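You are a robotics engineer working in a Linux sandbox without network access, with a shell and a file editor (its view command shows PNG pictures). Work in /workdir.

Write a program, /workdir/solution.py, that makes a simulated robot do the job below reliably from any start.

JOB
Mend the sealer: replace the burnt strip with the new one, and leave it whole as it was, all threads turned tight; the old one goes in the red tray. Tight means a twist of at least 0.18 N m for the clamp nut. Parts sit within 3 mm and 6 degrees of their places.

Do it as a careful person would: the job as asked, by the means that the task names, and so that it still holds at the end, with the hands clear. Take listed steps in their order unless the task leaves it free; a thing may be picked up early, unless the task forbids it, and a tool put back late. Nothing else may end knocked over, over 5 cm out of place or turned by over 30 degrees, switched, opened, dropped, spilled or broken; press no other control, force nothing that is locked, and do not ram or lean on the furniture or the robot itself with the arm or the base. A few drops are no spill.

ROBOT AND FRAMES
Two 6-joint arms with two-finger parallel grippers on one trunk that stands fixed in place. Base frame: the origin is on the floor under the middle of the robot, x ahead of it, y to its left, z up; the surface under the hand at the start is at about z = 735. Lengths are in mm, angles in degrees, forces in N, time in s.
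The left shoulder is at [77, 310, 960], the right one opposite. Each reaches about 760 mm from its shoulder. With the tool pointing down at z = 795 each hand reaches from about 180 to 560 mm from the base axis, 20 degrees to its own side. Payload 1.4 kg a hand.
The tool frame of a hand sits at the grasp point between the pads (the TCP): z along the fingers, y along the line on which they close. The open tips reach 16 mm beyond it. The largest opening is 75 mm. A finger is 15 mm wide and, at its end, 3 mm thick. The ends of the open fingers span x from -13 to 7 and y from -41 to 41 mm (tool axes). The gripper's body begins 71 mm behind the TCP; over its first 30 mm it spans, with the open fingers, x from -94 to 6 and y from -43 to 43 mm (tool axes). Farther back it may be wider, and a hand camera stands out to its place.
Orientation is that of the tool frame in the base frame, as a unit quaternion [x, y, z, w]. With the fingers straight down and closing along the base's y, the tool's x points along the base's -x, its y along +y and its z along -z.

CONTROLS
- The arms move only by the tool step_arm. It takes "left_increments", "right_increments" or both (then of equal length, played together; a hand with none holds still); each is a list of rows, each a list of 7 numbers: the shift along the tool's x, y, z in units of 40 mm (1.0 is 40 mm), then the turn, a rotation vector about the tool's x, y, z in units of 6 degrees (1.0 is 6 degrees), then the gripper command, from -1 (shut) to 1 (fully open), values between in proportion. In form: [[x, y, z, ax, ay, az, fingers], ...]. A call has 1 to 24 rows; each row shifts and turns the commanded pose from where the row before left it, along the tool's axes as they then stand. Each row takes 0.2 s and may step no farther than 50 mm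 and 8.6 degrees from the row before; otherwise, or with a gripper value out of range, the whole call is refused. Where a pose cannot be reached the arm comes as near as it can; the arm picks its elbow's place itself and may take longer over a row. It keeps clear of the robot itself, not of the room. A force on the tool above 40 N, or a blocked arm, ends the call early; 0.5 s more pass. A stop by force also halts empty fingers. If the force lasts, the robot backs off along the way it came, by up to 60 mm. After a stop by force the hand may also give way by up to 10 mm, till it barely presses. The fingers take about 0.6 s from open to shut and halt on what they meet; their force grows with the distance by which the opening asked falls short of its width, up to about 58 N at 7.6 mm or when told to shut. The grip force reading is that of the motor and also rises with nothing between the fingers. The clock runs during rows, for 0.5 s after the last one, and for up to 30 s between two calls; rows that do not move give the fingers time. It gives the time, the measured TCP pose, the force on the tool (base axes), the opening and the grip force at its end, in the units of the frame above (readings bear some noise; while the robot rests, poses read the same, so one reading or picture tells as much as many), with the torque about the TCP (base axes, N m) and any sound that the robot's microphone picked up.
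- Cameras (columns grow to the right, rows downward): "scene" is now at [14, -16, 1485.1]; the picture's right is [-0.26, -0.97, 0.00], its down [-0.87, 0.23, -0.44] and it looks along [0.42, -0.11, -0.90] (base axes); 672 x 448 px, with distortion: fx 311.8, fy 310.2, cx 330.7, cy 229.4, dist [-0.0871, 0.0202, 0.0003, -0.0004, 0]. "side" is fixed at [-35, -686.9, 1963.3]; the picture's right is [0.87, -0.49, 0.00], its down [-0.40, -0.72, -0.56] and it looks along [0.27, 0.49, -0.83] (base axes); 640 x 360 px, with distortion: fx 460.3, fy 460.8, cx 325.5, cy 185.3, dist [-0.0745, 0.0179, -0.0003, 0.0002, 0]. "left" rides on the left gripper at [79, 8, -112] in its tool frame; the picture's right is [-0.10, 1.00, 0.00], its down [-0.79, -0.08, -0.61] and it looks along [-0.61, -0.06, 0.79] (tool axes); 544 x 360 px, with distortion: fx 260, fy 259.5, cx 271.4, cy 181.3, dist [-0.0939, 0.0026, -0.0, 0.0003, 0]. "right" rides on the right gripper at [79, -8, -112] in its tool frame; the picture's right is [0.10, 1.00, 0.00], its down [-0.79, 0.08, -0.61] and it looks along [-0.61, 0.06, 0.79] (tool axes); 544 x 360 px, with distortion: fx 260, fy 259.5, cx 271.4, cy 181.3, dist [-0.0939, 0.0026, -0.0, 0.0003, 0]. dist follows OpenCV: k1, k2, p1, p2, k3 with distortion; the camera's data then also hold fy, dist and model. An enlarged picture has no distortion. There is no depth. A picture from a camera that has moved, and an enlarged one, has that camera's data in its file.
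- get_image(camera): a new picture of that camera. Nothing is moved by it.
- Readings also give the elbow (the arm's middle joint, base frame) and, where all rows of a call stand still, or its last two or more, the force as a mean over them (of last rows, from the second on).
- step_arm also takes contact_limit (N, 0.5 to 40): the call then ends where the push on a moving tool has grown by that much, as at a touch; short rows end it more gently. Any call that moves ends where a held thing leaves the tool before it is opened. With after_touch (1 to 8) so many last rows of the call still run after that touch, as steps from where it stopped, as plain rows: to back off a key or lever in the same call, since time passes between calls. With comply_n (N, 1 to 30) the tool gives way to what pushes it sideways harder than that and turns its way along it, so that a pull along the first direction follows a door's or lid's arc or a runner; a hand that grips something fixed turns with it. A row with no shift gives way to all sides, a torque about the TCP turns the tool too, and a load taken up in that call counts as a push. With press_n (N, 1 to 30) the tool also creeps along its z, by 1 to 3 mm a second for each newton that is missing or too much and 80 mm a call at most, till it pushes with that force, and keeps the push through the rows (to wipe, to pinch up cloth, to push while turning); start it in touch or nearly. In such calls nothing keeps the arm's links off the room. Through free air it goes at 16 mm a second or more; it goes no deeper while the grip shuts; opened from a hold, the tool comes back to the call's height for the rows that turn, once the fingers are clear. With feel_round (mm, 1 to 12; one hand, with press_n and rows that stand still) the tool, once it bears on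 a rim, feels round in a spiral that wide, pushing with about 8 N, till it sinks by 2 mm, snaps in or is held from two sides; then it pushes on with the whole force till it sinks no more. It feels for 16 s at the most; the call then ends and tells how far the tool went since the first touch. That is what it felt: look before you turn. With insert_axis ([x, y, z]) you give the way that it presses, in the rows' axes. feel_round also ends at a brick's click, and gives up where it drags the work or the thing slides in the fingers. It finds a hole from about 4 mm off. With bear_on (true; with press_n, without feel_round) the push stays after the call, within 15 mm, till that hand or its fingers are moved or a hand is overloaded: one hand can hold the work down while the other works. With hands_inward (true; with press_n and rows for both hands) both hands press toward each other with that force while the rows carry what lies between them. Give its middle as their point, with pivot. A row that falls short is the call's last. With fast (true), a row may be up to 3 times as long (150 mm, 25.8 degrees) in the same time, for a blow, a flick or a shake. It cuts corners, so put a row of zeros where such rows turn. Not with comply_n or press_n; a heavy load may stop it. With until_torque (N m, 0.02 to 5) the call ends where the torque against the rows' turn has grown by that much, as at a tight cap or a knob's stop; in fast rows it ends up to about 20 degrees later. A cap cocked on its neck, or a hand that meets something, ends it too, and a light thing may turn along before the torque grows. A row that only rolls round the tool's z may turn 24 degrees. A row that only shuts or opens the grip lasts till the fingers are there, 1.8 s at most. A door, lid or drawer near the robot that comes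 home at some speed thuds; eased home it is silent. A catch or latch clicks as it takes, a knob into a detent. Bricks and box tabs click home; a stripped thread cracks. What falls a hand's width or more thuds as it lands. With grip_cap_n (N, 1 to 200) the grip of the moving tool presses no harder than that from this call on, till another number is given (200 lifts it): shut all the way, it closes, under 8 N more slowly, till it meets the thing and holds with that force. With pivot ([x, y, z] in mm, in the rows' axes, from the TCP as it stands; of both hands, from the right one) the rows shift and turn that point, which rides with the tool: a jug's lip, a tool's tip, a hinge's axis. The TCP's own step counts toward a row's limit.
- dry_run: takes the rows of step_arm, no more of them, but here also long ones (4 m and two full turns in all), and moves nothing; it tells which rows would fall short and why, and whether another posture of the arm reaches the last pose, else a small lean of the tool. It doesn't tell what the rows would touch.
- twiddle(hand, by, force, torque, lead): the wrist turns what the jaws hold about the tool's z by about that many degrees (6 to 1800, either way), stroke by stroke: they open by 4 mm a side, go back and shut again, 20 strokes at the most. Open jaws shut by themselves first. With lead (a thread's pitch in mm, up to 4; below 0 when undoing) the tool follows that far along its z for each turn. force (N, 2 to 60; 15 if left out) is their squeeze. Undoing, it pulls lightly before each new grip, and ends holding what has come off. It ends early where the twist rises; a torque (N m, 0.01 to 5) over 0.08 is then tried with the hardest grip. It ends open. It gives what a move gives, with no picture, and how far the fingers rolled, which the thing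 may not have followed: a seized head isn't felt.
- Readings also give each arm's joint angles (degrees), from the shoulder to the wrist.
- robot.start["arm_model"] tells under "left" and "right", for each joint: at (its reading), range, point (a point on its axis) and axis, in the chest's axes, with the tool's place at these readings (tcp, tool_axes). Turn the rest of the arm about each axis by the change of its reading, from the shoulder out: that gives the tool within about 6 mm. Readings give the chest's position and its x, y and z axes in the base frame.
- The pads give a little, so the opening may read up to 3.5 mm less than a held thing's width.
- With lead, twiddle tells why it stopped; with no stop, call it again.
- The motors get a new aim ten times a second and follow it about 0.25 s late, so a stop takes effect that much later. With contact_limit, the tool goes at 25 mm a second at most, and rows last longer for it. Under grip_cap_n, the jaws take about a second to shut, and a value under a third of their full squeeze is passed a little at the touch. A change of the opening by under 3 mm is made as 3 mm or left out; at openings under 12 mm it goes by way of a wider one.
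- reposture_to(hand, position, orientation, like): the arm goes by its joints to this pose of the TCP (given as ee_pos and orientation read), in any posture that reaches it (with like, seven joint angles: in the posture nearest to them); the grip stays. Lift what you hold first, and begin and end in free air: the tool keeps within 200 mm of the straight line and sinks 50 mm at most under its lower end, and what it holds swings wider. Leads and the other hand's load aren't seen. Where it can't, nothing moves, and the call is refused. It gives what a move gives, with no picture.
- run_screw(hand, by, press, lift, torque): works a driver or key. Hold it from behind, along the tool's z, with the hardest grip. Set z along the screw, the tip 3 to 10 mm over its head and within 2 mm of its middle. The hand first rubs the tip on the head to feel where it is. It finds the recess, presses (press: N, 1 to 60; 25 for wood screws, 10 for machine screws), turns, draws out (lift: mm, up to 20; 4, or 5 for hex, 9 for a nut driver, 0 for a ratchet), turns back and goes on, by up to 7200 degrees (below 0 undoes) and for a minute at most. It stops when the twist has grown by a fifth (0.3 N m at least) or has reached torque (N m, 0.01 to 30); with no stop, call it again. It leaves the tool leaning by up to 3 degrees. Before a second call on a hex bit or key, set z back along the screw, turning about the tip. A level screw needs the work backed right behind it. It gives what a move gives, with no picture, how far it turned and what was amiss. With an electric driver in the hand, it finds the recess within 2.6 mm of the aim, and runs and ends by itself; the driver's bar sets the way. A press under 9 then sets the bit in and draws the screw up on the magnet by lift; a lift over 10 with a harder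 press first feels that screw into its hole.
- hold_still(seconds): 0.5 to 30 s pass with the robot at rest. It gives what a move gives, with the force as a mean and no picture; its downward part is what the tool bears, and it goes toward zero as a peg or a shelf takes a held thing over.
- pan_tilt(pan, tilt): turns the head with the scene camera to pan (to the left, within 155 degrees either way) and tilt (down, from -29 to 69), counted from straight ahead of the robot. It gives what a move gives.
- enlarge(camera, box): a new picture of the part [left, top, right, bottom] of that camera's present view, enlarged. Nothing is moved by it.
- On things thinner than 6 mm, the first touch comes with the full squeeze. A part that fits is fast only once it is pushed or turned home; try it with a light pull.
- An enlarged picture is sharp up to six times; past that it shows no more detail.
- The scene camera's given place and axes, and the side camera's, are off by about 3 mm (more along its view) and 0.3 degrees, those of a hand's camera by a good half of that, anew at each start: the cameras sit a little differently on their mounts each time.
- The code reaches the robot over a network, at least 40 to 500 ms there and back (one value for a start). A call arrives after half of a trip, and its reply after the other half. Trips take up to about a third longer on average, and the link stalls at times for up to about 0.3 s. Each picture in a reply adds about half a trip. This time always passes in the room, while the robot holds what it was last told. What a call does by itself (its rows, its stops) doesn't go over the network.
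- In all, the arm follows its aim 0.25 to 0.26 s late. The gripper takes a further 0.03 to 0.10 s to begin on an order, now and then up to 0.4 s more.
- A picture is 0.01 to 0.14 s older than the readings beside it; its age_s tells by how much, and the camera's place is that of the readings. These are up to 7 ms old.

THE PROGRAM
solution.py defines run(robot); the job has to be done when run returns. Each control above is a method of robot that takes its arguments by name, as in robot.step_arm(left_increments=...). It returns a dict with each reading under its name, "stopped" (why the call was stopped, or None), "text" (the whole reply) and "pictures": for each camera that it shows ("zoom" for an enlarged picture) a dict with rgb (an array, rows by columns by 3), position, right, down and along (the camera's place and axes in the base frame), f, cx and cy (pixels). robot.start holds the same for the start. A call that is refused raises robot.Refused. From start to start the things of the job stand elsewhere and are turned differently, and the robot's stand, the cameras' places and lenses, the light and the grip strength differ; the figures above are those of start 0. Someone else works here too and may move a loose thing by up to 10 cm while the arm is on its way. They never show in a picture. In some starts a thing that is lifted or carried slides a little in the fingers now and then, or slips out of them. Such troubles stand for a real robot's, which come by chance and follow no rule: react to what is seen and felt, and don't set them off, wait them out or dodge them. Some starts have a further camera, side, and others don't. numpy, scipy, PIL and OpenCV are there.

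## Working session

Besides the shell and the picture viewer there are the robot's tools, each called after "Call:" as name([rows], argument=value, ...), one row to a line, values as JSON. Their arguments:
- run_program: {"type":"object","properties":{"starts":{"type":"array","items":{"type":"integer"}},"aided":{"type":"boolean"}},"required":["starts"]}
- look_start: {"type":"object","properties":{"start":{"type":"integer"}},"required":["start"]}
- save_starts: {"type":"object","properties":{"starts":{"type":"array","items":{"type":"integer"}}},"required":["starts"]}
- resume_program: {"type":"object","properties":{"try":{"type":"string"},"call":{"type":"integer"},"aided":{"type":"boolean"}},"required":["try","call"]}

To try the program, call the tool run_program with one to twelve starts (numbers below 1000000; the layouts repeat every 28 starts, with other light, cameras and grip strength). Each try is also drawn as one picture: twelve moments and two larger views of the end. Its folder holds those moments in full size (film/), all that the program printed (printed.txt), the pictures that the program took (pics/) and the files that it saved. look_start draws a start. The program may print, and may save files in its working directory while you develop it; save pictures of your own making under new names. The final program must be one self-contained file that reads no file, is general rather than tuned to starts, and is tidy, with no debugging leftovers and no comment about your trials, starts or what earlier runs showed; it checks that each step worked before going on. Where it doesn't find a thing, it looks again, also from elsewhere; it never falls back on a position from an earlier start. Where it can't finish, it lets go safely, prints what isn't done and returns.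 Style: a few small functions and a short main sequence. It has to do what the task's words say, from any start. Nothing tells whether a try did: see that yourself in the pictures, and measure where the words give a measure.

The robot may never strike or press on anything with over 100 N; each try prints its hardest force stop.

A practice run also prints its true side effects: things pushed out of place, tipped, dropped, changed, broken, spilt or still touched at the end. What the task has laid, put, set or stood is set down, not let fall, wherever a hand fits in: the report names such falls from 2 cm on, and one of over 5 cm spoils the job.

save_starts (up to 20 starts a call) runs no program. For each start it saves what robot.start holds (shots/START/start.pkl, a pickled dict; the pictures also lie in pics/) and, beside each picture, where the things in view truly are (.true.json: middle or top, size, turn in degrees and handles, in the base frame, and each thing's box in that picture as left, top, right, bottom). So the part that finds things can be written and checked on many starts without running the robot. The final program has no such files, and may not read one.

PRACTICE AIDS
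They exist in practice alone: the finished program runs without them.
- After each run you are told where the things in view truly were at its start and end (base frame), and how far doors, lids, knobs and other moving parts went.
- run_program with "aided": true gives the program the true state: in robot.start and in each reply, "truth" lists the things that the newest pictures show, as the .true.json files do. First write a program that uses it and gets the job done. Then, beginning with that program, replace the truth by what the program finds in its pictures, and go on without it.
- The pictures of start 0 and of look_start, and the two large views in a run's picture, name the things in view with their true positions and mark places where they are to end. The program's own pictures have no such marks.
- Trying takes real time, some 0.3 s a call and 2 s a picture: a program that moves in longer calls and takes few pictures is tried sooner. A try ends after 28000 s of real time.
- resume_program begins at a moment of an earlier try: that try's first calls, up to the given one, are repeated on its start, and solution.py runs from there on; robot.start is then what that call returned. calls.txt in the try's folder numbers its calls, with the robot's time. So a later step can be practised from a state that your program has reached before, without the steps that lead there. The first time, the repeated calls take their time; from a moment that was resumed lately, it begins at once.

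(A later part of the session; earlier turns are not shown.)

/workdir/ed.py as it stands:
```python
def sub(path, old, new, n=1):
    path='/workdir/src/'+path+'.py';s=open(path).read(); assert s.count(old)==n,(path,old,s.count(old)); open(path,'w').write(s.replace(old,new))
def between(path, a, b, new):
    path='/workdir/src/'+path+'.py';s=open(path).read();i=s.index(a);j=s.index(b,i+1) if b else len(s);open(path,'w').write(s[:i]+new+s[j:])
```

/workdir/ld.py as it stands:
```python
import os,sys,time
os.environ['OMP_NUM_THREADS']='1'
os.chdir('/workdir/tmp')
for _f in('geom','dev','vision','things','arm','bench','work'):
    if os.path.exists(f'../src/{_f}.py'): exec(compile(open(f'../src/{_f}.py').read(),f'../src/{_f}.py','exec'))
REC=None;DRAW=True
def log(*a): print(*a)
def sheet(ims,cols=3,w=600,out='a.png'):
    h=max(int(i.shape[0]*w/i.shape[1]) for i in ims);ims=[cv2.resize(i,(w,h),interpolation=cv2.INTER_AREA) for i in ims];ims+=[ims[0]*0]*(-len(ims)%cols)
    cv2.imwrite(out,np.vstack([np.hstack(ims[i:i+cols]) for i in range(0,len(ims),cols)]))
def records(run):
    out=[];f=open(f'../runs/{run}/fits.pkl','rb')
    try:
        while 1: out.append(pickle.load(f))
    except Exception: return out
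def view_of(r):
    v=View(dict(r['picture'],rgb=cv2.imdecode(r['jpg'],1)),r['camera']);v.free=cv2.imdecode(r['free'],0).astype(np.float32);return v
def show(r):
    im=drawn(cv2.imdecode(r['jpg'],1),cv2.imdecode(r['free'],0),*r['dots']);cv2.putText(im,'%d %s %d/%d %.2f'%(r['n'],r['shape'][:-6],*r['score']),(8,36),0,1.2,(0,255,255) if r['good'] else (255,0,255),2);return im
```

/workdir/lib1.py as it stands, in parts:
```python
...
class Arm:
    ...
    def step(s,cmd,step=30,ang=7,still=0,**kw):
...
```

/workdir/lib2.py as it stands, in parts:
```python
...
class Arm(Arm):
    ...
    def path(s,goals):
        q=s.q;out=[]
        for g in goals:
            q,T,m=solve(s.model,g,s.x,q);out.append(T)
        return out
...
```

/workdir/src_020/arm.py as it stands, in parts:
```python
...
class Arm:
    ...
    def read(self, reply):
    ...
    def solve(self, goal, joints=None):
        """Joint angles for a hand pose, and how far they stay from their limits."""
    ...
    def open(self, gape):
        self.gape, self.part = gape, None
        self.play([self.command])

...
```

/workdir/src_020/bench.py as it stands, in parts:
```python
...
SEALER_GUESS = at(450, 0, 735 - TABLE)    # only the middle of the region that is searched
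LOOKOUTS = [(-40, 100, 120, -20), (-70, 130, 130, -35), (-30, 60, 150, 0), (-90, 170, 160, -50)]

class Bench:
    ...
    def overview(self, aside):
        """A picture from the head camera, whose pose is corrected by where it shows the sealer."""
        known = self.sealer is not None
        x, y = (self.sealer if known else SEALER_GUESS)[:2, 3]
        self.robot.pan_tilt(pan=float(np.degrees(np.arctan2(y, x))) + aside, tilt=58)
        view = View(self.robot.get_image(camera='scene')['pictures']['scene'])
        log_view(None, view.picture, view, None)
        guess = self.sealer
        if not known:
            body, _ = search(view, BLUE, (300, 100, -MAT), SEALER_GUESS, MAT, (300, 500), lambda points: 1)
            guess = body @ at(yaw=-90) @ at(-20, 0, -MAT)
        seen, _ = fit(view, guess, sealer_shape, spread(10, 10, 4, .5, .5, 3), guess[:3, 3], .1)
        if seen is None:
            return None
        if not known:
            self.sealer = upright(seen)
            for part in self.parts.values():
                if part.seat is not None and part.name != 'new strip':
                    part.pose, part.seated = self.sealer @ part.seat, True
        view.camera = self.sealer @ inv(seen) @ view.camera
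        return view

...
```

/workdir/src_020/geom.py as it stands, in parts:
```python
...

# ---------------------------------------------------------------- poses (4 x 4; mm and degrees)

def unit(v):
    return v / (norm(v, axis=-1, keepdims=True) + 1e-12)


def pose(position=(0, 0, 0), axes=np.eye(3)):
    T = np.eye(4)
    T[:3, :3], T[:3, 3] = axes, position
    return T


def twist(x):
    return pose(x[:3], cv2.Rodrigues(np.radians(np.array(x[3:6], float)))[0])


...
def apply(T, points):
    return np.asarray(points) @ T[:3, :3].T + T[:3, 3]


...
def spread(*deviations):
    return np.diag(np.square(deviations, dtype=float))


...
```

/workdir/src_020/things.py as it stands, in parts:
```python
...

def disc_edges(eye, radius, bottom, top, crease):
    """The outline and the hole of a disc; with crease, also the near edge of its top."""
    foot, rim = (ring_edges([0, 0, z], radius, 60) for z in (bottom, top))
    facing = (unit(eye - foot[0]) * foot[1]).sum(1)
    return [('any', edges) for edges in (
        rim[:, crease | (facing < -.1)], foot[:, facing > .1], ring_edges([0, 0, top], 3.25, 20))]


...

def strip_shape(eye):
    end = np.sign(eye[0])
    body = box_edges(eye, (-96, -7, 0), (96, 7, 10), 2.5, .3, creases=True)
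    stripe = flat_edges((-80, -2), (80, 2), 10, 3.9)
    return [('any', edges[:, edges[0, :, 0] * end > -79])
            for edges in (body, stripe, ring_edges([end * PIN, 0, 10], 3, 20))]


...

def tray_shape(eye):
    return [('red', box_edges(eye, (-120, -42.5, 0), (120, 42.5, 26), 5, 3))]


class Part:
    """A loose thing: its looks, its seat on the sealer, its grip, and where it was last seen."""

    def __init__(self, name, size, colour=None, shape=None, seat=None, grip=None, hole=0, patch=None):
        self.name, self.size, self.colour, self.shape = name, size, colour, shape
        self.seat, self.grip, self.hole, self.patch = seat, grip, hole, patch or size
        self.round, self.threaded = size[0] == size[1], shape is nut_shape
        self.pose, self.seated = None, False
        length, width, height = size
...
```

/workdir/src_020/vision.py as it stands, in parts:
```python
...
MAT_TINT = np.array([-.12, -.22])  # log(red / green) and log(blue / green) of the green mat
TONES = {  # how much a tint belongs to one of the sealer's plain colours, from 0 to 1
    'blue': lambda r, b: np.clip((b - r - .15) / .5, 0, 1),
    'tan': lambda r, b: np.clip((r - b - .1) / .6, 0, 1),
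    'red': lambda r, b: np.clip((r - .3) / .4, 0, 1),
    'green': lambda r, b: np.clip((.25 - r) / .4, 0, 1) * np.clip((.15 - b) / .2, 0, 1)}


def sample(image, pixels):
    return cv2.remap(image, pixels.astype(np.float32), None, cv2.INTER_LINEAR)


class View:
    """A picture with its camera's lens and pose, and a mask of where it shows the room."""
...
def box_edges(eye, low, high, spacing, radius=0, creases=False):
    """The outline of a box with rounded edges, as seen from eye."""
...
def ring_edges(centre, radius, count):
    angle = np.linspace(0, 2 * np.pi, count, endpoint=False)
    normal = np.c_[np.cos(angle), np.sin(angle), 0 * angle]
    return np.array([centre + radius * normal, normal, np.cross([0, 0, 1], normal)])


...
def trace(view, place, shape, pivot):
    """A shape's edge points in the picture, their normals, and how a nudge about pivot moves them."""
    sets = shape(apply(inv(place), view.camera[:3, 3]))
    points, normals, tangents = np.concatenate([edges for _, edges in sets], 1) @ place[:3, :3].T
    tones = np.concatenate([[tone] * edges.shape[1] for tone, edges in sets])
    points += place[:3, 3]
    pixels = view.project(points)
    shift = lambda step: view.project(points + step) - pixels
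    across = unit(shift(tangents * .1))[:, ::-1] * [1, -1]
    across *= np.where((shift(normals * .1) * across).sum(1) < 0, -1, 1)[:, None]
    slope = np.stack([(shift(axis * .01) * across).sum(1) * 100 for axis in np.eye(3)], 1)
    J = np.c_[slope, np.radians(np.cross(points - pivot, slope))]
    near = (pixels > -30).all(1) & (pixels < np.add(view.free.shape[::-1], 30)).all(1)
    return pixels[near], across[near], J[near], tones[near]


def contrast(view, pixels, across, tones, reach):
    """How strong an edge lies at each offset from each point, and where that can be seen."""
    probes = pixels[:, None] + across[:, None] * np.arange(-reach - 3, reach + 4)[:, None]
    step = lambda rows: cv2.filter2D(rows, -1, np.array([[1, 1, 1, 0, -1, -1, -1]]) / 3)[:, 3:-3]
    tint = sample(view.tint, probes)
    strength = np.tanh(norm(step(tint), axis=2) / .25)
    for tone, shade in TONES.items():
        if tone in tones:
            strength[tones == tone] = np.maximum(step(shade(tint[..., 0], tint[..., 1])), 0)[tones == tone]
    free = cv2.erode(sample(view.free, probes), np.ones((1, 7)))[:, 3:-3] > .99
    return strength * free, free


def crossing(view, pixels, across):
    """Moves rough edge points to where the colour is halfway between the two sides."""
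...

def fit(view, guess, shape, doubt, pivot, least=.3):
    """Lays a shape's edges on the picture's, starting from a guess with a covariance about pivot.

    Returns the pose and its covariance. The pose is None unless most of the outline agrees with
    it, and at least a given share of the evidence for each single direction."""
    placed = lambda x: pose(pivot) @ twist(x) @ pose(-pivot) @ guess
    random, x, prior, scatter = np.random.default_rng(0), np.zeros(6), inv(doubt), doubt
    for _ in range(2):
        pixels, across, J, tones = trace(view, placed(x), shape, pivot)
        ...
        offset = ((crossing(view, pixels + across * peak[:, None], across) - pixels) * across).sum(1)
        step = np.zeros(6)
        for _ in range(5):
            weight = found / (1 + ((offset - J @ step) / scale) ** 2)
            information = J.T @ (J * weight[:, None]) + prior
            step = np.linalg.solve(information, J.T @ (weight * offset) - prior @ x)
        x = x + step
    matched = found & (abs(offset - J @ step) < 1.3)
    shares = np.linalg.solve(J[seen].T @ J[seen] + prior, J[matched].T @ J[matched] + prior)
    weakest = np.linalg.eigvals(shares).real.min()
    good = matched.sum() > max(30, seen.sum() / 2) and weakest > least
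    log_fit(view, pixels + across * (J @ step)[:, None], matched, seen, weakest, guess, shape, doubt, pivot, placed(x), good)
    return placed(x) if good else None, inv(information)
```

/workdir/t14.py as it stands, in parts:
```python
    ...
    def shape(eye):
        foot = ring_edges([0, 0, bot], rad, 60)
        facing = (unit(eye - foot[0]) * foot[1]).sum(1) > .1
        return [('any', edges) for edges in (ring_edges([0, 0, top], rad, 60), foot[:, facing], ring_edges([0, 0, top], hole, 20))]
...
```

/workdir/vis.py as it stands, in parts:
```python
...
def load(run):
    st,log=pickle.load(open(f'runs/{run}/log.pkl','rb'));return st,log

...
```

View /workdir/tmp/a.png

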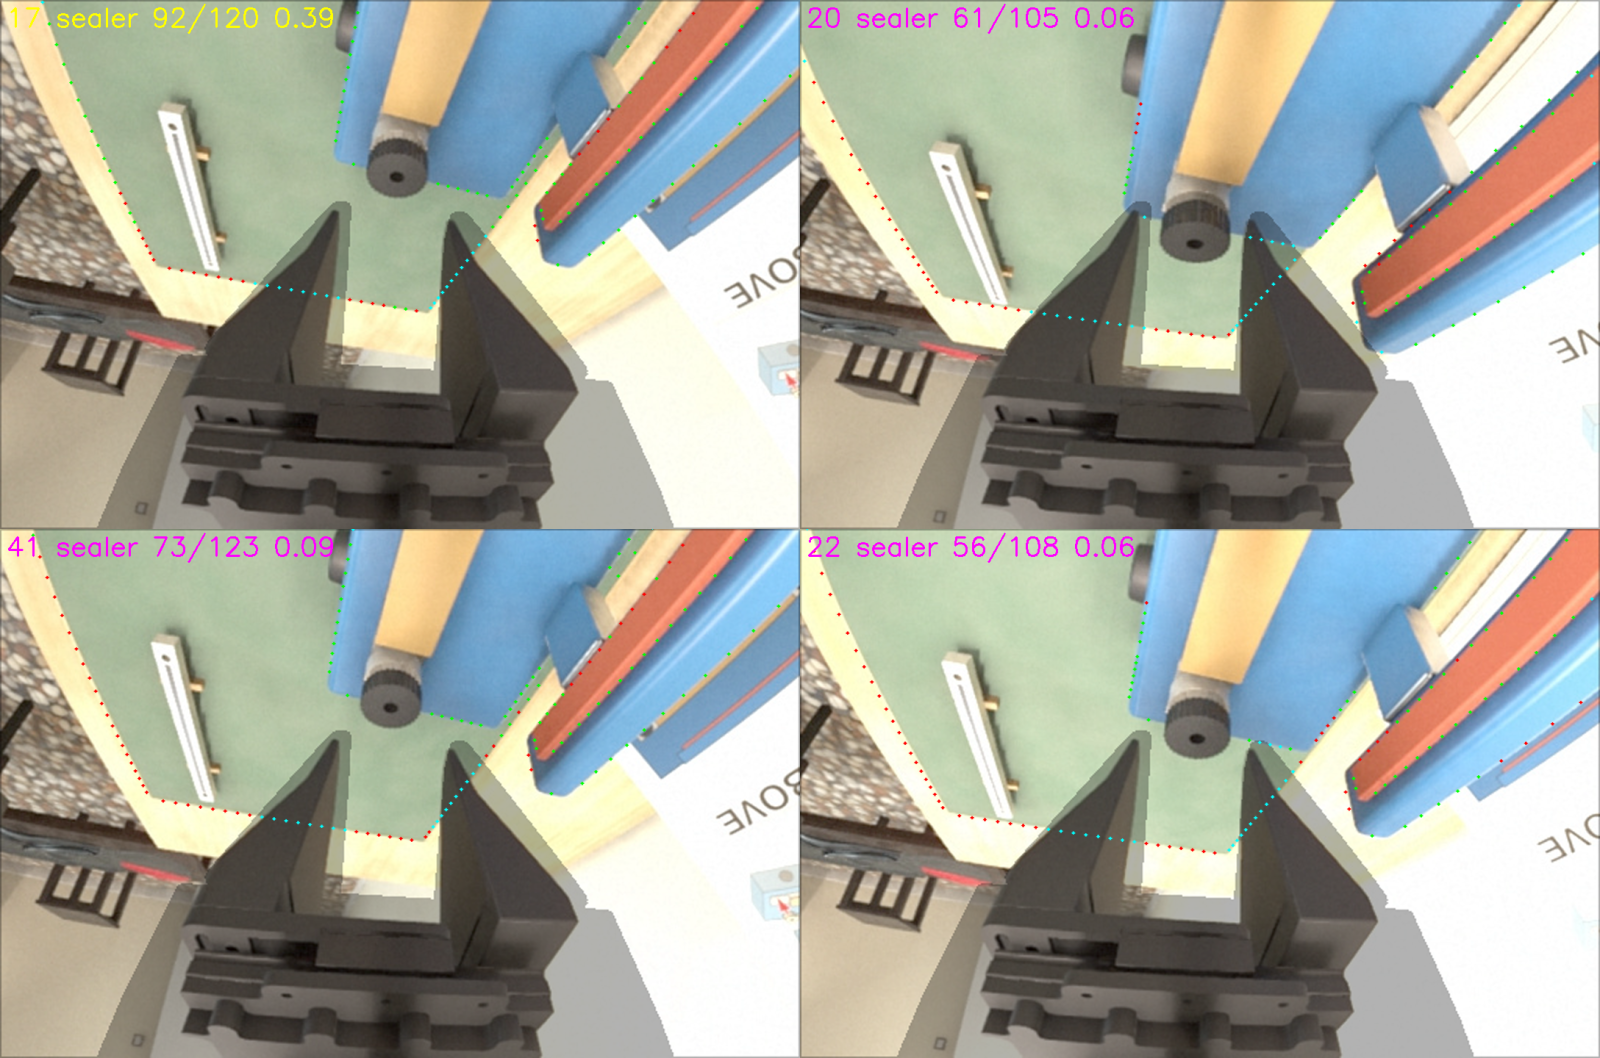

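```bash
cd /workdir && export OMP_NUM_THREADS=1 && python3 - <<'EOF'
from ed import *
between('vision','TONES = {','def sample',"""TONES = {  # how much a tint belongs to one of the sealer's plain colours, from 0 to 1
    'blue': lambda r, b, light: np.clip((b - r - .15) / .5, 0, 1),
    'tan': lambda r, b, light: np.clip((r - b - .1) / .6, 0, 1),
    'red': lambda r, b, light: np.clip((r - .3) / .4, 0, 1),
    'green': lambda r, b, light: np.clip([(.25 - r) / .4, (.15 - b) / .2, (5.5 - light) / .3], 0, 1).prod(0)}
UNSURE = ['green', 'faint']  # kinds of edge that count where they show, but may well not show


""")
sub('vision',"step(shade(tint[..., 0], tint[..., 1]))","step(shade(*cv2.split(tint)))")
sub('vision',"""    shares = np""","""    seen &= matched | ~np.isin(tones, UNSURE)
    shares = np""")
between('things','def disc_edges','def strip_shape','''def disc_edges(eye, radius, bottom, top, near):
    """The outline of a disc, with the kind of edge that its hole and its near side make."""
    foot, rim = (ring_edges([0, 0, z], radius, 80) for z in (bottom, top))
    facing = (unit(eye - foot[0]) * foot[1]).sum(1)
    return [('any', rim[:, facing < -.1]), ('faint', rim[:, facing > .1]), (near, foot[:, facing > .1]),
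            (near, ring_edges([0, 0, top], 3.25, 24))]


def collar_shape(eye):
    return disc_edges(eye, 12.87, 0, 11, 'faint')


def nut_shape(eye):
    return disc_edges(eye, 13.1, 5, 15, 'any')


''')
between('things','def tray_shape','class Part','''def tray_shape(eye):
    edges = box_edges(eye, (-120, -42.5, 0), (120, 42.5, 26), 4, 3)
    return [('red', edges[:, (abs(edges[0, :, :2]) < (108, 30)).any(1)])]


''')
EOF
cat > t17.py <<'EOF'
exec(open('/workdir/ld.py').read())
import glob,collections
DRAW=False
def log(*a): pass
LAST=[None]
def log_fit(view, pixels, matched, seen, weakest, guess, shape, doubt, pivot, result, good): LAST[0]=dict(dots=(pixels,matched,seen),score=(matched.sum(),seen.sum(),weakest),good=good,result=result)
def aug(rgb,gain,blur=0,cast=(1,1,1)):
    lin=(rgb/255.)**2.2*np.array(cast)*gain
    if blur: lin=cv2.GaussianBlur(lin,(0,0),blur)
    return np.clip(255*lin**(1/2.2)+np.random.default_rng(0).normal(0,2,rgb.shape),0,255).astype(np.uint8)
def refit(r,*a):
    rgb=cv2.imdecode(r['jpg'],1)
    if a: rgb=aug(rgb,*a)
    v=View(dict(r['picture'],rgb=rgb),r['camera']);v.free=cv2.imdecode(r['free'],0).astype(np.float32)
    LAST[0]=dict(dots=(np.zeros((0,2)),[],[]),score=(0,1,0),good=False,result=r['guess'])
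    fit(v,r['guess'],globals()[r['shape']],r['doubt'],r['pivot'],.1 if r['shape']=='sealer_shape' else .2 if r['held'] else .3)
    return dict(r,**LAST[0],jpg=cv2.imencode('.jpg',rgb)[1])
def moved(a,b): return norm(apply(a['result']@inv(b['result']),a['pivot'])-a['pivot'])
if __name__=='__main__':
  bad=[]
  for s in (2,3,4,6,7,10,17,20):
    R=[r for r in records(f'020_start{s}') if not r['good']];R=R[::4] if s==2 else R
    out=[refit(r) for r in R]
    print(s,len(R),'still bad',[(r['n'],r['shape'][:4],int(r['score'][0]),int(r['score'][1]),round(float(r['score'][2]),2)) for r in out if not r['good']])
    print('   now good',[(r['n'],r['shape'][:4],int(r['score'][0]),round(float(moved(r,dict(result=r['guess']))),1)) for r in out if r['good']])
EOF
time python3 t17.py
```

```text
2 22 still bad [(51, 'seal', 75, 168, 0.23), (93, 'seal', 75, 167, 0.22), (132, 'seal', 76, 167, 0.26), (192, 'seal', 72, 166, 0.21)]
   now good [(20, 'seal', 89, 1.4), (24, 'seal', 109, 1.5), (32, 'seal', 139, 6.1), (43, 'seal', 111, 4.4), (62, 'seal', 112, 4.9), (66, 'seal', 107, 4.8), (74, 'seal', 138, 6.1), (85, 'seal', 103, 6.1), (104, 'seal', 117, 4.5), (108, 'seal', 103, 3.9), (124, 'seal', 99, 3.9), (144, 'seal', 113, 3.4), (151, 'seal', 89, 1.4), (165, 'seal', 112, 3.8), (169, 'seal', 106, 3.8), (184, 'seal', 107, 2.8), (202, 'seal', 112, 5.0), (206, 'seal', 107, 4.7)]
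3 14 still bad [(350, 'cove', 108, 236, 0.0), (464, 'coll', 8, 23, 0.14), (503, 'coll', 8, 20, 0.08), (550, 'seal', 119, 133, 0.08)]
   now good [(229, 'seal', 111, 1.0), (229, 'seal', 112, 0.9), (237, 'seal', 113, 0.9), (237, 'seal', 113, 1.0), (436, 'seal', 94, 0.2), (436, 'seal', 95, 0.4), (462, 'coll', 86, 0.8), (463, 'coll', 87, 6.1), (501, 'coll', 86, 0.8), (502, 'coll', 78, 7.2)]
4 6 still bad []
   now good [(355, 'seal', 32, 0.8), (355, 'seal', 32, 1.2), (565, 'coll', 82, 0.1), (571, 'coll', 85, 1.4), (723, 'seal', 100, 1.0), (723, 'seal', 100, 1.0)]
6 15 still bad []
   now good [(341, 'tray', 59, 3.4), (342, 'tray', 61, 13.7), (370, 'tray', 58, 3.3), (596, 'seal', 91, 2.4), (596, 'seal', 93, 2.6), (598, 'seal', 115, 3.0), (598, 'seal', 116, 3.5), (600, 'seal', 122, 9.9), (600, 'seal', 124, 9.9), (746, 'seal', 84, 1.5), (746, 'seal', 84, 1.5), (748, 'seal', 102, 1.6), (748, 'seal', 102, 1.7), (750, 'seal', 121, 1.2), (750, 'seal', 122, 1.6)]
7 22 still bad [(344, 'seal', 30, 30, 1.0), (344, 'seal', 30, 30, 1.0)]
   now good [(321, 'tray', 51, 4.3), (558, 'seal', 82, 1.4), (558, 'seal', 82, 1.5), (570, 'seal', 84, 1.5), (570, 'seal', 85, 1.8), (582, 'seal', 85, 1.2), (582, 'seal', 86, 1.2), (593, 'seal', 83, 0.7), (593, 'seal', 83, 0.7), (603, 'seal', 87, 1.2), (616, 'seal', 76, 0.5), (616, 'seal', 76, 0.5), (625, 'seal', 75, 0.9), (625, 'seal', 75, 0.9), (635, 'seal', 79, 0.7), (635, 'seal', 79, 0.7), (644, 'seal', 79, 1.5), (644, 'seal', 79, 1.6), (654, 'seal', 78, 0.9), (654, 'seal', 78, 0.9)]
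10 2 still bad [(373, 'cove', 0, 283, 0.0), (374, 'cove', 115, 165, 0.2)]
   now good []
17 4 still bad []
   now good [(427, 'seal', 109, 0.8), (427, 'seal', 110, 0.9), (430, 'seal', 95, 0.5), (430, 'seal', 95, 0.7)]
20 2 still bad []
   now good [(474, 'coll', 68, 0.2), (474, 'coll', 33, 11.9)]
real	0m4.266s
user	0m3.991s
sys	0m0.272s
```

```bash
cd /workdir && export OMP_NUM_THREADS=1 && python3 - <<'EOF'
from ed import *
sub('vision','max(30, seen.sum() / 2)','max(45, seen.sum() / 2)')
sub('things','(120, 42.5, 26), 4, 3)','(120, 42.5, 26), 3, 3)')
EOF
cat > t18.py <<'EOF'
exec(open('/workdir/t17.py').read().split("if __name__")[0])
import pickle
if not os.path.exists('first.pkl'):
    F=[]
    for s in (2,3,4,6,7,8,10,16,17,20,23):
        R=records(f'020_start{s}');R=[r for r in R if r['shape']=='sealer_shape' and r['side']!='scene' and 25<r['doubt'][2,2]<2000]
        F+=[dict(r,run=s) for r in R[:6]]
    pickle.dump(F,open('first.pkl','wb'))
F=pickle.load(open('first.pkl','rb'));rng=np.random.default_rng(1);ims=[];tot=np.zeros(3)
for r in F:
    ref=refit(r)
    if not ref['good']: print(r['run'],r['n'],'no ref',ref['score']);ims.append(show(ref));continue
    res=[]
    for k in range(10):
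        x=rng.multivariate_normal(np.zeros(6),r['doubt']/2.5*1.5);p=r['pivot']
        o=refit(dict(r,guess=pose(p)@twist(x)@pose(-p)@ref['result']))
        res.append(0 if not o['good'] else 1 if moved(o,ref)<4 else 2)
        if res[-1]!=1 and len(ims)<9 and res.count(1)==len(res)-1: ims.append(show(o))
    tot+=np.bincount(res,minlength=3);print(r['run'],r['n'],r['side'],''.join(map(str,res)),end=' | ')
print('\nrejected/ok/false',tot,np.diag(F[0]['doubt'])**.5);sheet(ims[:9])
EOF
time python3 t18.py
```

```text
2 10 right 1010001011 | 2 30 no ref (np.int64(76), np.int64(167), np.float64(0.231683169535091))
2 32 right 1111111111 | 2 34 right 0211221211 | 2 51 no ref (np.int64(75), np.int64(168), np.float64(0.23312237165889868))
2 53 right 1111111101 | 3 10 right 1011112101 | 3 115 left 1011101110 | 4 10 right 0101011110 | 6 10 right 1020001211 | 6 606 left 1121111011 | 7 10 right 1101102000 | 7 116 left 1111111111 | 8 10 right 0000100001 | 8 124 left 1110011111 | 10 9 right 1212022010 | 10 123 left 1110111110 | 16 9 right 0112211001 | 16 124 left 1110120111 | 17 9 right 0111110011 | 17 121 left 0110000110 | 20 9 right 0110000110 | 20 117 left 1111100100 | 23 10 right 0101001010 | 23 119 left 0110110000 | 
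rejected/ok/false [ 77. 137.  16.] [25.93 27.53 39.16  4.03  6.39  5.58]
real	0m20.790s
user	0m19.208s
sys	0m1.412s
```

View /workdir/tmp/a.png

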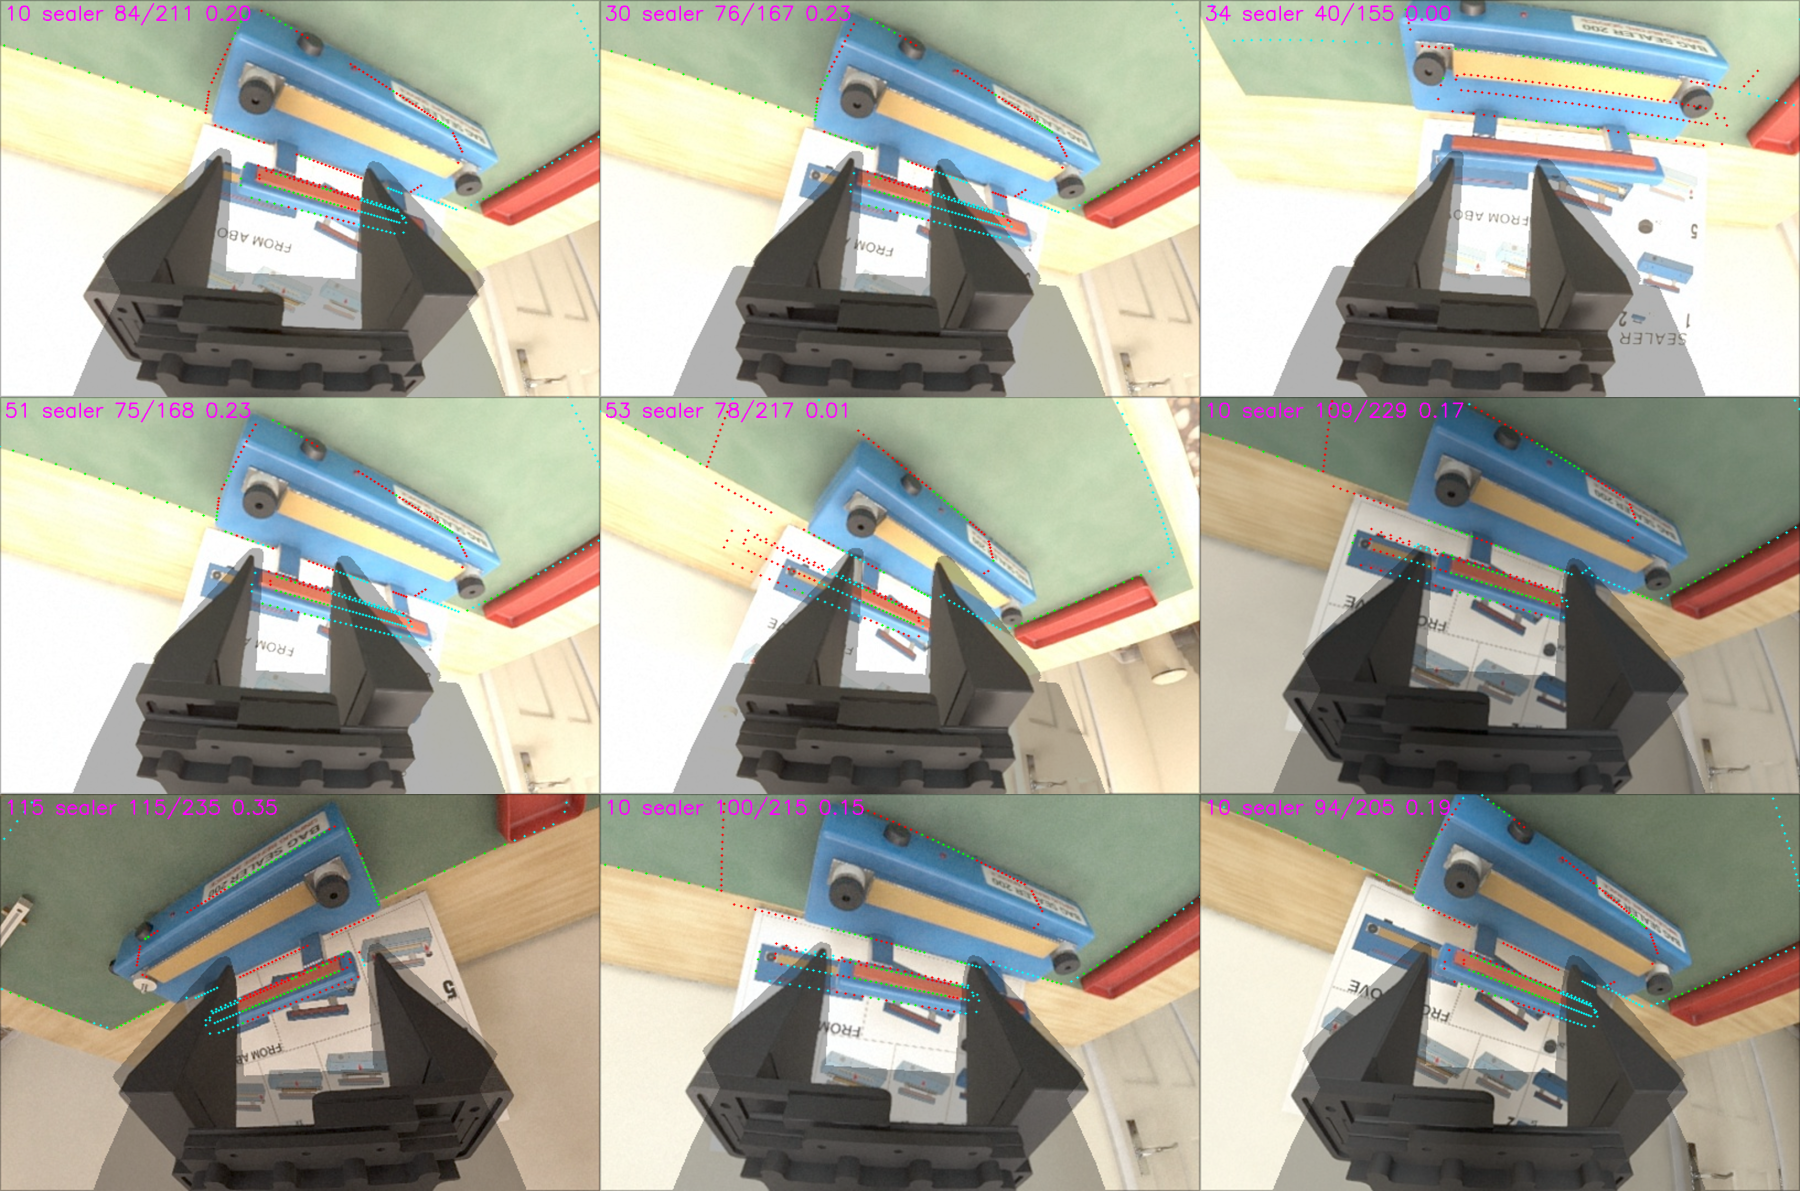

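```bash
cd /workdir && export OMP_NUM_THREADS=1 && python3 - <<'EOF'
from ed import *
between('vision','def fit(',None,'''def fit_roughly(view, outline, x, doubt, random):
    """Improves a nudge x of an outline by trying many at random, ever closer round the best."""
    scatter, prior = doubt, inv(doubt)
    for _ in range(2):
        pixels, across, J, tones = outline(x)
        reach = int(np.clip(3.5 * np.percentile(((J @ scatter) * J).sum(1), 80) ** .5, 12, 70))
        strength, step = contrast(view, pixels, across, tones, reach)[0], np.zeros(6)
        for blur in reach / np.array([5, 6, 8, 12]):
            soft = gaussian_filter1d(strength, blur, axis=1) * blur
            soft[:, [0, -1]] = 0
            tries = random.multivariate_normal(step, scatter, 1500)
            columns = np.clip(np.rint(tries @ J.T).astype(int) + reach, 0, 2 * reach)
            gain = soft[np.arange(len(soft)), columns].sum(1) - (((tries + x) @ prior) * (tries + x)).sum(1) / 2
            best = tries[np.argsort(-gain)[:40]]
            step, scatter = best.mean(0), np.cov(best.T) * 1.5
        x, scatter = x + step, scatter * 4 + doubt * .01
    return x


def fit_finely(view, outline, x, doubt):
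    """Refines a nudge by least squares. Returns it, its covariance, and how well the edges agree:
    in how many points, in what share of them, and in what share for the worst-told direction."""
    prior = inv(doubt)
    for reach, scale in (8, 3), (5, 1.5), (3, .8), (3, .6):
        pixels, across, J, tones = outline(x)
        strength, free = contrast(view, pixels, across, tones, reach)
        peak, seen = strength.argmax(1) - reach, free.all(1)
        found = seen & (strength.max(1) > .35) & (abs(peak) < reach)
        offset = ((crossing(view, pixels + across * peak[:, None], across) - pixels) * across).sum(1)
        step = np.zeros(6)
        for _ in range(5):
            weight = found / (1 + ((offset - J @ step) / scale) ** 2)
            information = J.T @ (J * weight[:, None]) + prior
            step = np.linalg.solve(information, J.T @ (weight * offset) - prior @ x)
        x = x + step
    matched = found & (abs(offset - J @ step) < 1.3)
    seen &= matched | ~np.isin(tones, UNSURE)
    shares = np.linalg.solve(J[seen].T @ J[seen] + prior, J[matched].T @ J[matched] + prior)
    log_dots(pixels + across * (J @ step)[:, None], matched, seen, x)
    return x, inv(information), matched.sum(), matched.sum() / max(1, seen.sum()), np.linalg.eigvals(shares).real.min()


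def fit(view, guess, shape, doubt, pivot, least=.3):
    """Lays a shape's edges on the picture's, starting round a guess with a covariance about pivot.

    Returns the pose and its covariance, or None twice unless most of the outline agrees with it,
    and at least a given share of the evidence for each single direction."""
    placed = lambda x: pose(pivot) @ twist(x) @ pose(-pivot) @ guess
    outline = lambda x: trace(view, placed(x), shape, pivot)
    random, best, most = np.random.default_rng(0), (None, None), 45
    for k in range(12):
        try:
            x = random.multivariate_normal(np.zeros(6), doubt * bool(k))
            x = fit_roughly(view, outline, x, doubt, random)
            x, blur, count, share, weakest = fit_finely(view, outline, x, doubt)
        except OutOfView:
            continue
        log_try(k, count, share, weakest, count > most and share > .55 and weakest > least)
        if count > most and share > .55 and weakest > least:
            best, most = (placed(x), blur), count
            if share > .85 and weakest > .4:
                break
    log_fit(view, guess, shape, doubt, pivot, placed, best[0] is not None)
    return best
''')
sub('vision','''    return pixels[near], across''','''    if near.sum() < 10:
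        raise OutOfView
    return pixels[near], across''')
sub('geom','''

# ---------------------------------------------------------------- poses''','''

class OutOfView(Exception):
    """An outline lies outside the picture."""


# ---------------------------------------------------------------- poses''')
sub('dev','''def log_fit(view, pixels, matched, seen, weakest, guess, shape, doubt, pivot, result, good):
''','''DOTS = [None, None]
def log_dots(*a): DOTS[0] = a
def log_try(k, count, share, weakest, good):
    if DOTS[1] is None or good or (not DOTS[1][-1] and count > DOTS[1][1].sum()): DOTS[1] = (*DOTS[0], weakest, k, good)
def log_fit(view, guess, shape, doubt, pivot, placed, good):
    if DOTS[1] is None: log('   FIT', shape.__name__, 'out of view'); return
    pixels, matched, seen, x, weakest, k, _ = DOTS[1]; DOTS[1] = None; result = placed(x); log_fit2(view, pixels, matched, seen, weakest, guess, shape, doubt, pivot, result, good)
def log_fit2(view, pixels, matched, seen, weakest, guess, shape, doubt, pivot, result, good):
''')
sub('bench','LOOKOUTS = [(-40, 100, 120, -20), (-70, 130, 130, -35),','LOOKOUTS = [(-70, 130, 130, -35), (-55, 100, 120, -20),')
sub('bench','spread(10, 10, 4, .5, .5, 3), guess','spread(10 if known else 35, 10, 4, .5, .5, 3), guess')
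EOF
sed -i 's/^def log_fit(/def log_fit2(/' t17.py; time python3 t18.py; cat t12.py
```

```text
2 10 right 1110011111 | 2 30 right 1111111111 | 2 32 right 1111111111 | 2 34 right 1111111111 | 2 51 right 0111111111 | 2 53 right 1111111111 | 3 10 right 1111111111 | 3 115 left 1111111111 | 4 10 right 1111111111 | 6 10 right 1111111111 | 6 606 left 1111111111 | 7 10 right 1111111111 | 7 116 left 1111111111 | 8 10 right 1111111111 | 8 124 left 1111111111 | 10 9 right 1001111111 | 10 123 left 1111111111 | 16 9 right 1111111110 | 16 124 left 1111111111 | 17 9 right 1111111111 | 17 121 left 1111101111 | 20 9 right 1111111111 | 20 117 left 1111111111 | 23 10 right 1110011111 | 23 119 left 1111111111 | 
rejected/ok/false [  9. 241.   0.] [25.93 27.53 39.16  4.03  6.39  5.58]
exec(open('/workdir/ld.py').read())
import glob
# offline: survey on saved starts (start pictures; fake enlarge by upsampling), and planner table
class Fake:
    Refused=Exception
    def __init__(s,n): s.start=pickle.load(open(f'../shots/{n}/start.pkl','rb'));s.p=s.start['pictures']['scene']
    def pan_tilt(s,**k): pass
    def get_image(s,camera): return {'pictures':{'scene':s.p}}
    def enlarge(s,camera,box):
        v=View(s.p);z=672/(box[2]-box[0]);f=s.p['f']*z
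        c=cv2.undistortPoints(np.array([[[(box[0]+box[2])/2,(box[1]+box[3])/2]]]),np.array([[v.focal[0],0,v.centre[0]],[0,v.focal[1],v.centre[1]],[0,0,1]]),v.lens)[0,0]
        cx,cy=336-c[0]*f,224-c[1]*f;u,w=np.meshgrid(np.arange(672),np.arange(448))
        px=v.project(apply(v.camera,np.dstack([(u-cx)/f,(w-cy)/f,u*0+1])))
        q={k:s.p[k] for k in('position','right','down','along')};q.update(f=f,cx=cx,cy=cy,rgb=sample(s.p['rgb'],px));return {'pictures':{'zoom':q}}
ims=[];L=[]
def log(*a):L.append(a)
for n in range(0,28,1):
    r=Fake(n);b=Proxy.bench=Bench(r);b.rest=lambda a:None;Proxy.truth=json.load(open(f'../shots/{n}/pics/000_scene.true.json'))['things'];t=time.time()
    try:
        for p in('new strip','tray'): b.survey(b.parts[p])
        print(n,gap(b.sealer,true_S()),round(time.time()-t,1),[(l[2][0][1],l[2][1][1]) for l in L if 'search' in l[0]],[l[3].split('TRUE')[0] for l in L if 'surveyed' in l[0]],[l[1:] for l in L if 'FIT' in l[0]]);L.clear()
    except Failed as e: print(n,'FAILED',e,b.sealer is None);ims.append(FITS[-1])
    if n==0:ims+=FITS[-4:]
sheet(ims[:12])
real	2m50.798s
user	2m44.779s
sys	0m5.592s
```

```bash
cd /workdir && export OMP_NUM_THREADS=1 && python3 - <<'EOF'
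from ed import *
sub('vision',"random, best, most = np.random.default_rng(0), (None, None), 45","random, best, most, quality = np.random.default_rng(0), (None, None), 45, 0")
sub('vision','''            best, most = (placed(x), blur), count
            if share > .85 and weakest > .4:
                break
''','''            best, most, quality = (placed(x), blur), count, min(share, weakest + .45)
        if quality > .85 - .03 * k:
            break
''')
EOF
cat > t19.py <<'EOF'
exec(open('/workdir/t17.py').read().split("if __name__")[0])
if not os.path.exists('sample.pkl'):
    F=[];rng=np.random.default_rng(0)
    for s in (3,4,6,7,8,10,16,17,20,23):
        R=[dict(r,run=s) for r in records(f'020_start{s}') if r['good']];g=collections.defaultdict(list)
        for r in R: g[r['shape'],r['held'] and r['shape'][:4] not in('seal','tray'),r['side']=='scene'].append(r)
        for k,v in g.items(): F+=[v[i] for i in rng.permutation(len(v))[:6 if k[0][0:2]=='se' else 3]]
    pickle.dump(F,open('sample.pkl','wb'))
F=pickle.load(open('sample.pkl','rb'));ims=[]
A={'same':(),'bright':(4,.8),'dark':(.35,.5),'warm':(1,1,(1.2,1,.8)),'cold':(1,1,(.8,1,1.25))}
for name in sys.argv[1:]:
    g=collections.defaultdict(list);t=time.time()
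    for r in F:
        o=refit(r,*A[name]);k=r['shape'][:-6]+('-held' if r['held'] and r['shape'][:4] not in('seal','tray') else '')+('-scene' if r['side']=='scene' else '')
        d=moved(o,r) if o['good'] else np.nan;g[k].append(d)
        if not d<4 and len([1 for v in g[k] if not v<4])<3: ims.append(show(o))
    print(name,'%.2f s/fit'%((time.time()-t)/len(F)))
    for k,v in sorted(g.items()): print('  ',k,len(v),'rejected',np.isnan(v).sum(),'moved',np.nanpercentile(v,[50,90,100]))
sheet(ims[:16],4,450,out='a_%s.png'%sys.argv[1])
EOF
(python3 t19.py same dark warm > tmp/o1 &  python3 t19.py bright cold > tmp/o2; wait); cat tmp/o1 tmp/o2
```

```text
same 0.07 s/fit
   collar 30 rejected 0 moved [0.08 0.24 0.29]
   collar-held 30 rejected 0 moved [0.13 0.4  0.5 ]
   cover 30 rejected 0 moved [0.02 0.05 0.11]
   cover-held 30 rejected 1 moved [0.03 0.07 0.26]
   nut 30 rejected 0 moved [0.29 0.58 1.02]
   nut-held 30 rejected 0 moved [0.23 0.44 0.89]
   sealer 60 rejected 0 moved [0.04 0.09 0.34]
   sealer-scene 25 rejected 0 moved [0.09 0.22 0.51]
   strip 30 rejected 0 moved [0.02 0.06 0.21]
   strip-held 30 rejected 0 moved [0.02 0.06 0.29]
   tray 10 rejected 0 moved [0.09 0.18 0.51]
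dark 0.09 s/fit
   collar 30 rejected 0 moved [0.15 0.33 0.75]
   collar-held 30 rejected 0 moved [0.21 0.52 0.6 ]
   cover 30 rejected 0 moved [0.29 0.49 0.84]
   cover-held 30 rejected 1 moved [0.15 0.29 0.41]
   nut 30 rejected 0 moved [0.47 0.78 1.38]
   nut-held 30 rejected 0 moved [0.15 0.43 1.02]
   sealer 60 rejected 0 moved [0.1  0.23 0.45]
   sealer-scene 25 rejected 0 moved [0.98 1.7  2.64]
   strip 30 rejected 0 moved [0.38 0.51 0.72]
   strip-held 30 rejected 0 moved [0.24 0.32 0.36]
   tray 10 rejected 0 moved [0.14 0.21 0.55]
warm 0.15 s/fit
   collar 30 rejected 0 moved [0.43 0.68 1.26]
   collar-held 30 rejected 0 moved [0.39 0.89 1.01]
   cover 30 rejected 5 moved [1.37 1.97 2.73]
   cover-held 30 rejected 10 moved [0.71 0.95 1.05]
   nut 30 rejected 0 moved [0.98 1.44 1.71]
   nut-held 30 rejected 0 moved [0.74 1.01 1.99]
   sealer 60 rejected 2 moved [0.27 0.76 1.69]
   sealer-scene 25 rejected 0 moved [2.46 3.51 4.86]
   strip 30 rejected 0 moved [1.5  2.05 2.95]
   strip-held 30 rejected 0 moved [0.9  1.07 1.25]
   tray 10 rejected 0 moved [0.52 0.72 0.93]Traceback (most recent call last):
  File "/workdir/t19.py", line 9, in <module>
    F=pickle.load(open('sample.pkl','rb'));ims=[]
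_pickle.UnpicklingError: invalid load key, '\x00'.
```

```bash
cd /workdir && export OMP_NUM_THREADS=1 && (python3 t19.py bright > tmp/o1 &  python3 t19.py cold > tmp/o2; wait); cat tmp/o1 tmp/o2; cd tmp; python3 -c "
import cv2,numpy as np
cv2.imwrite('a.png',np.vstack([cv2.imread('a_%s.png'%n) for n in ('same','bright')]))"
```

```text
bright 0.16 s/fit
   collar 30 rejected 0 moved [0.48 1.15 2.87]
   collar-held 30 rejected 0 moved [0.49 1.33 2.12]
   cover 30 rejected 16 moved [1.46 2.14 3.18]
   cover-held 30 rejected 8 moved [0.7  0.9  1.07]
   nut 30 rejected 0 moved [0.73 1.16 1.39]
   nut-held 30 rejected 0 moved [0.53 0.96 1.65]
   sealer 60 rejected 1 moved [0.37 0.82 1.81]
   sealer-scene 25 rejected 0 moved [4.05 5.14 5.59]
   strip 30 rejected 0 moved [3.45 7.35 7.96]
   strip-held 30 rejected 0 moved [2.08 3.14 4.13]
   tray 10 rejected 0 moved [0.42 0.96 0.98]
cold 0.10 s/fit
   collar 30 rejected 0 moved [0.4  0.68 1.16]
   collar-held 30 rejected 0 moved [0.37 0.9  1.01]
   cover 30 rejected 1 moved [0.96 1.56 2.3 ]
   cover-held 30 rejected 5 moved [0.58 0.88 1.4 ]
   nut 30 rejected 0 moved [0.96 1.45 1.72]
   nut-held 30 rejected 0 moved [0.76 0.99 1.96]
   sealer 60 rejected 0 moved [0.25 0.41 1.54]
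   sealer-scene 25 rejected 0 moved [1.96 2.98 4.36]
   strip 30 rejected 0 moved [1.41 1.78 2.58]
   strip-held 30 rejected 0 moved [0.85 1.1  1.17]
   tray 10 rejected 0 moved [0.38 0.46 0.78]
```

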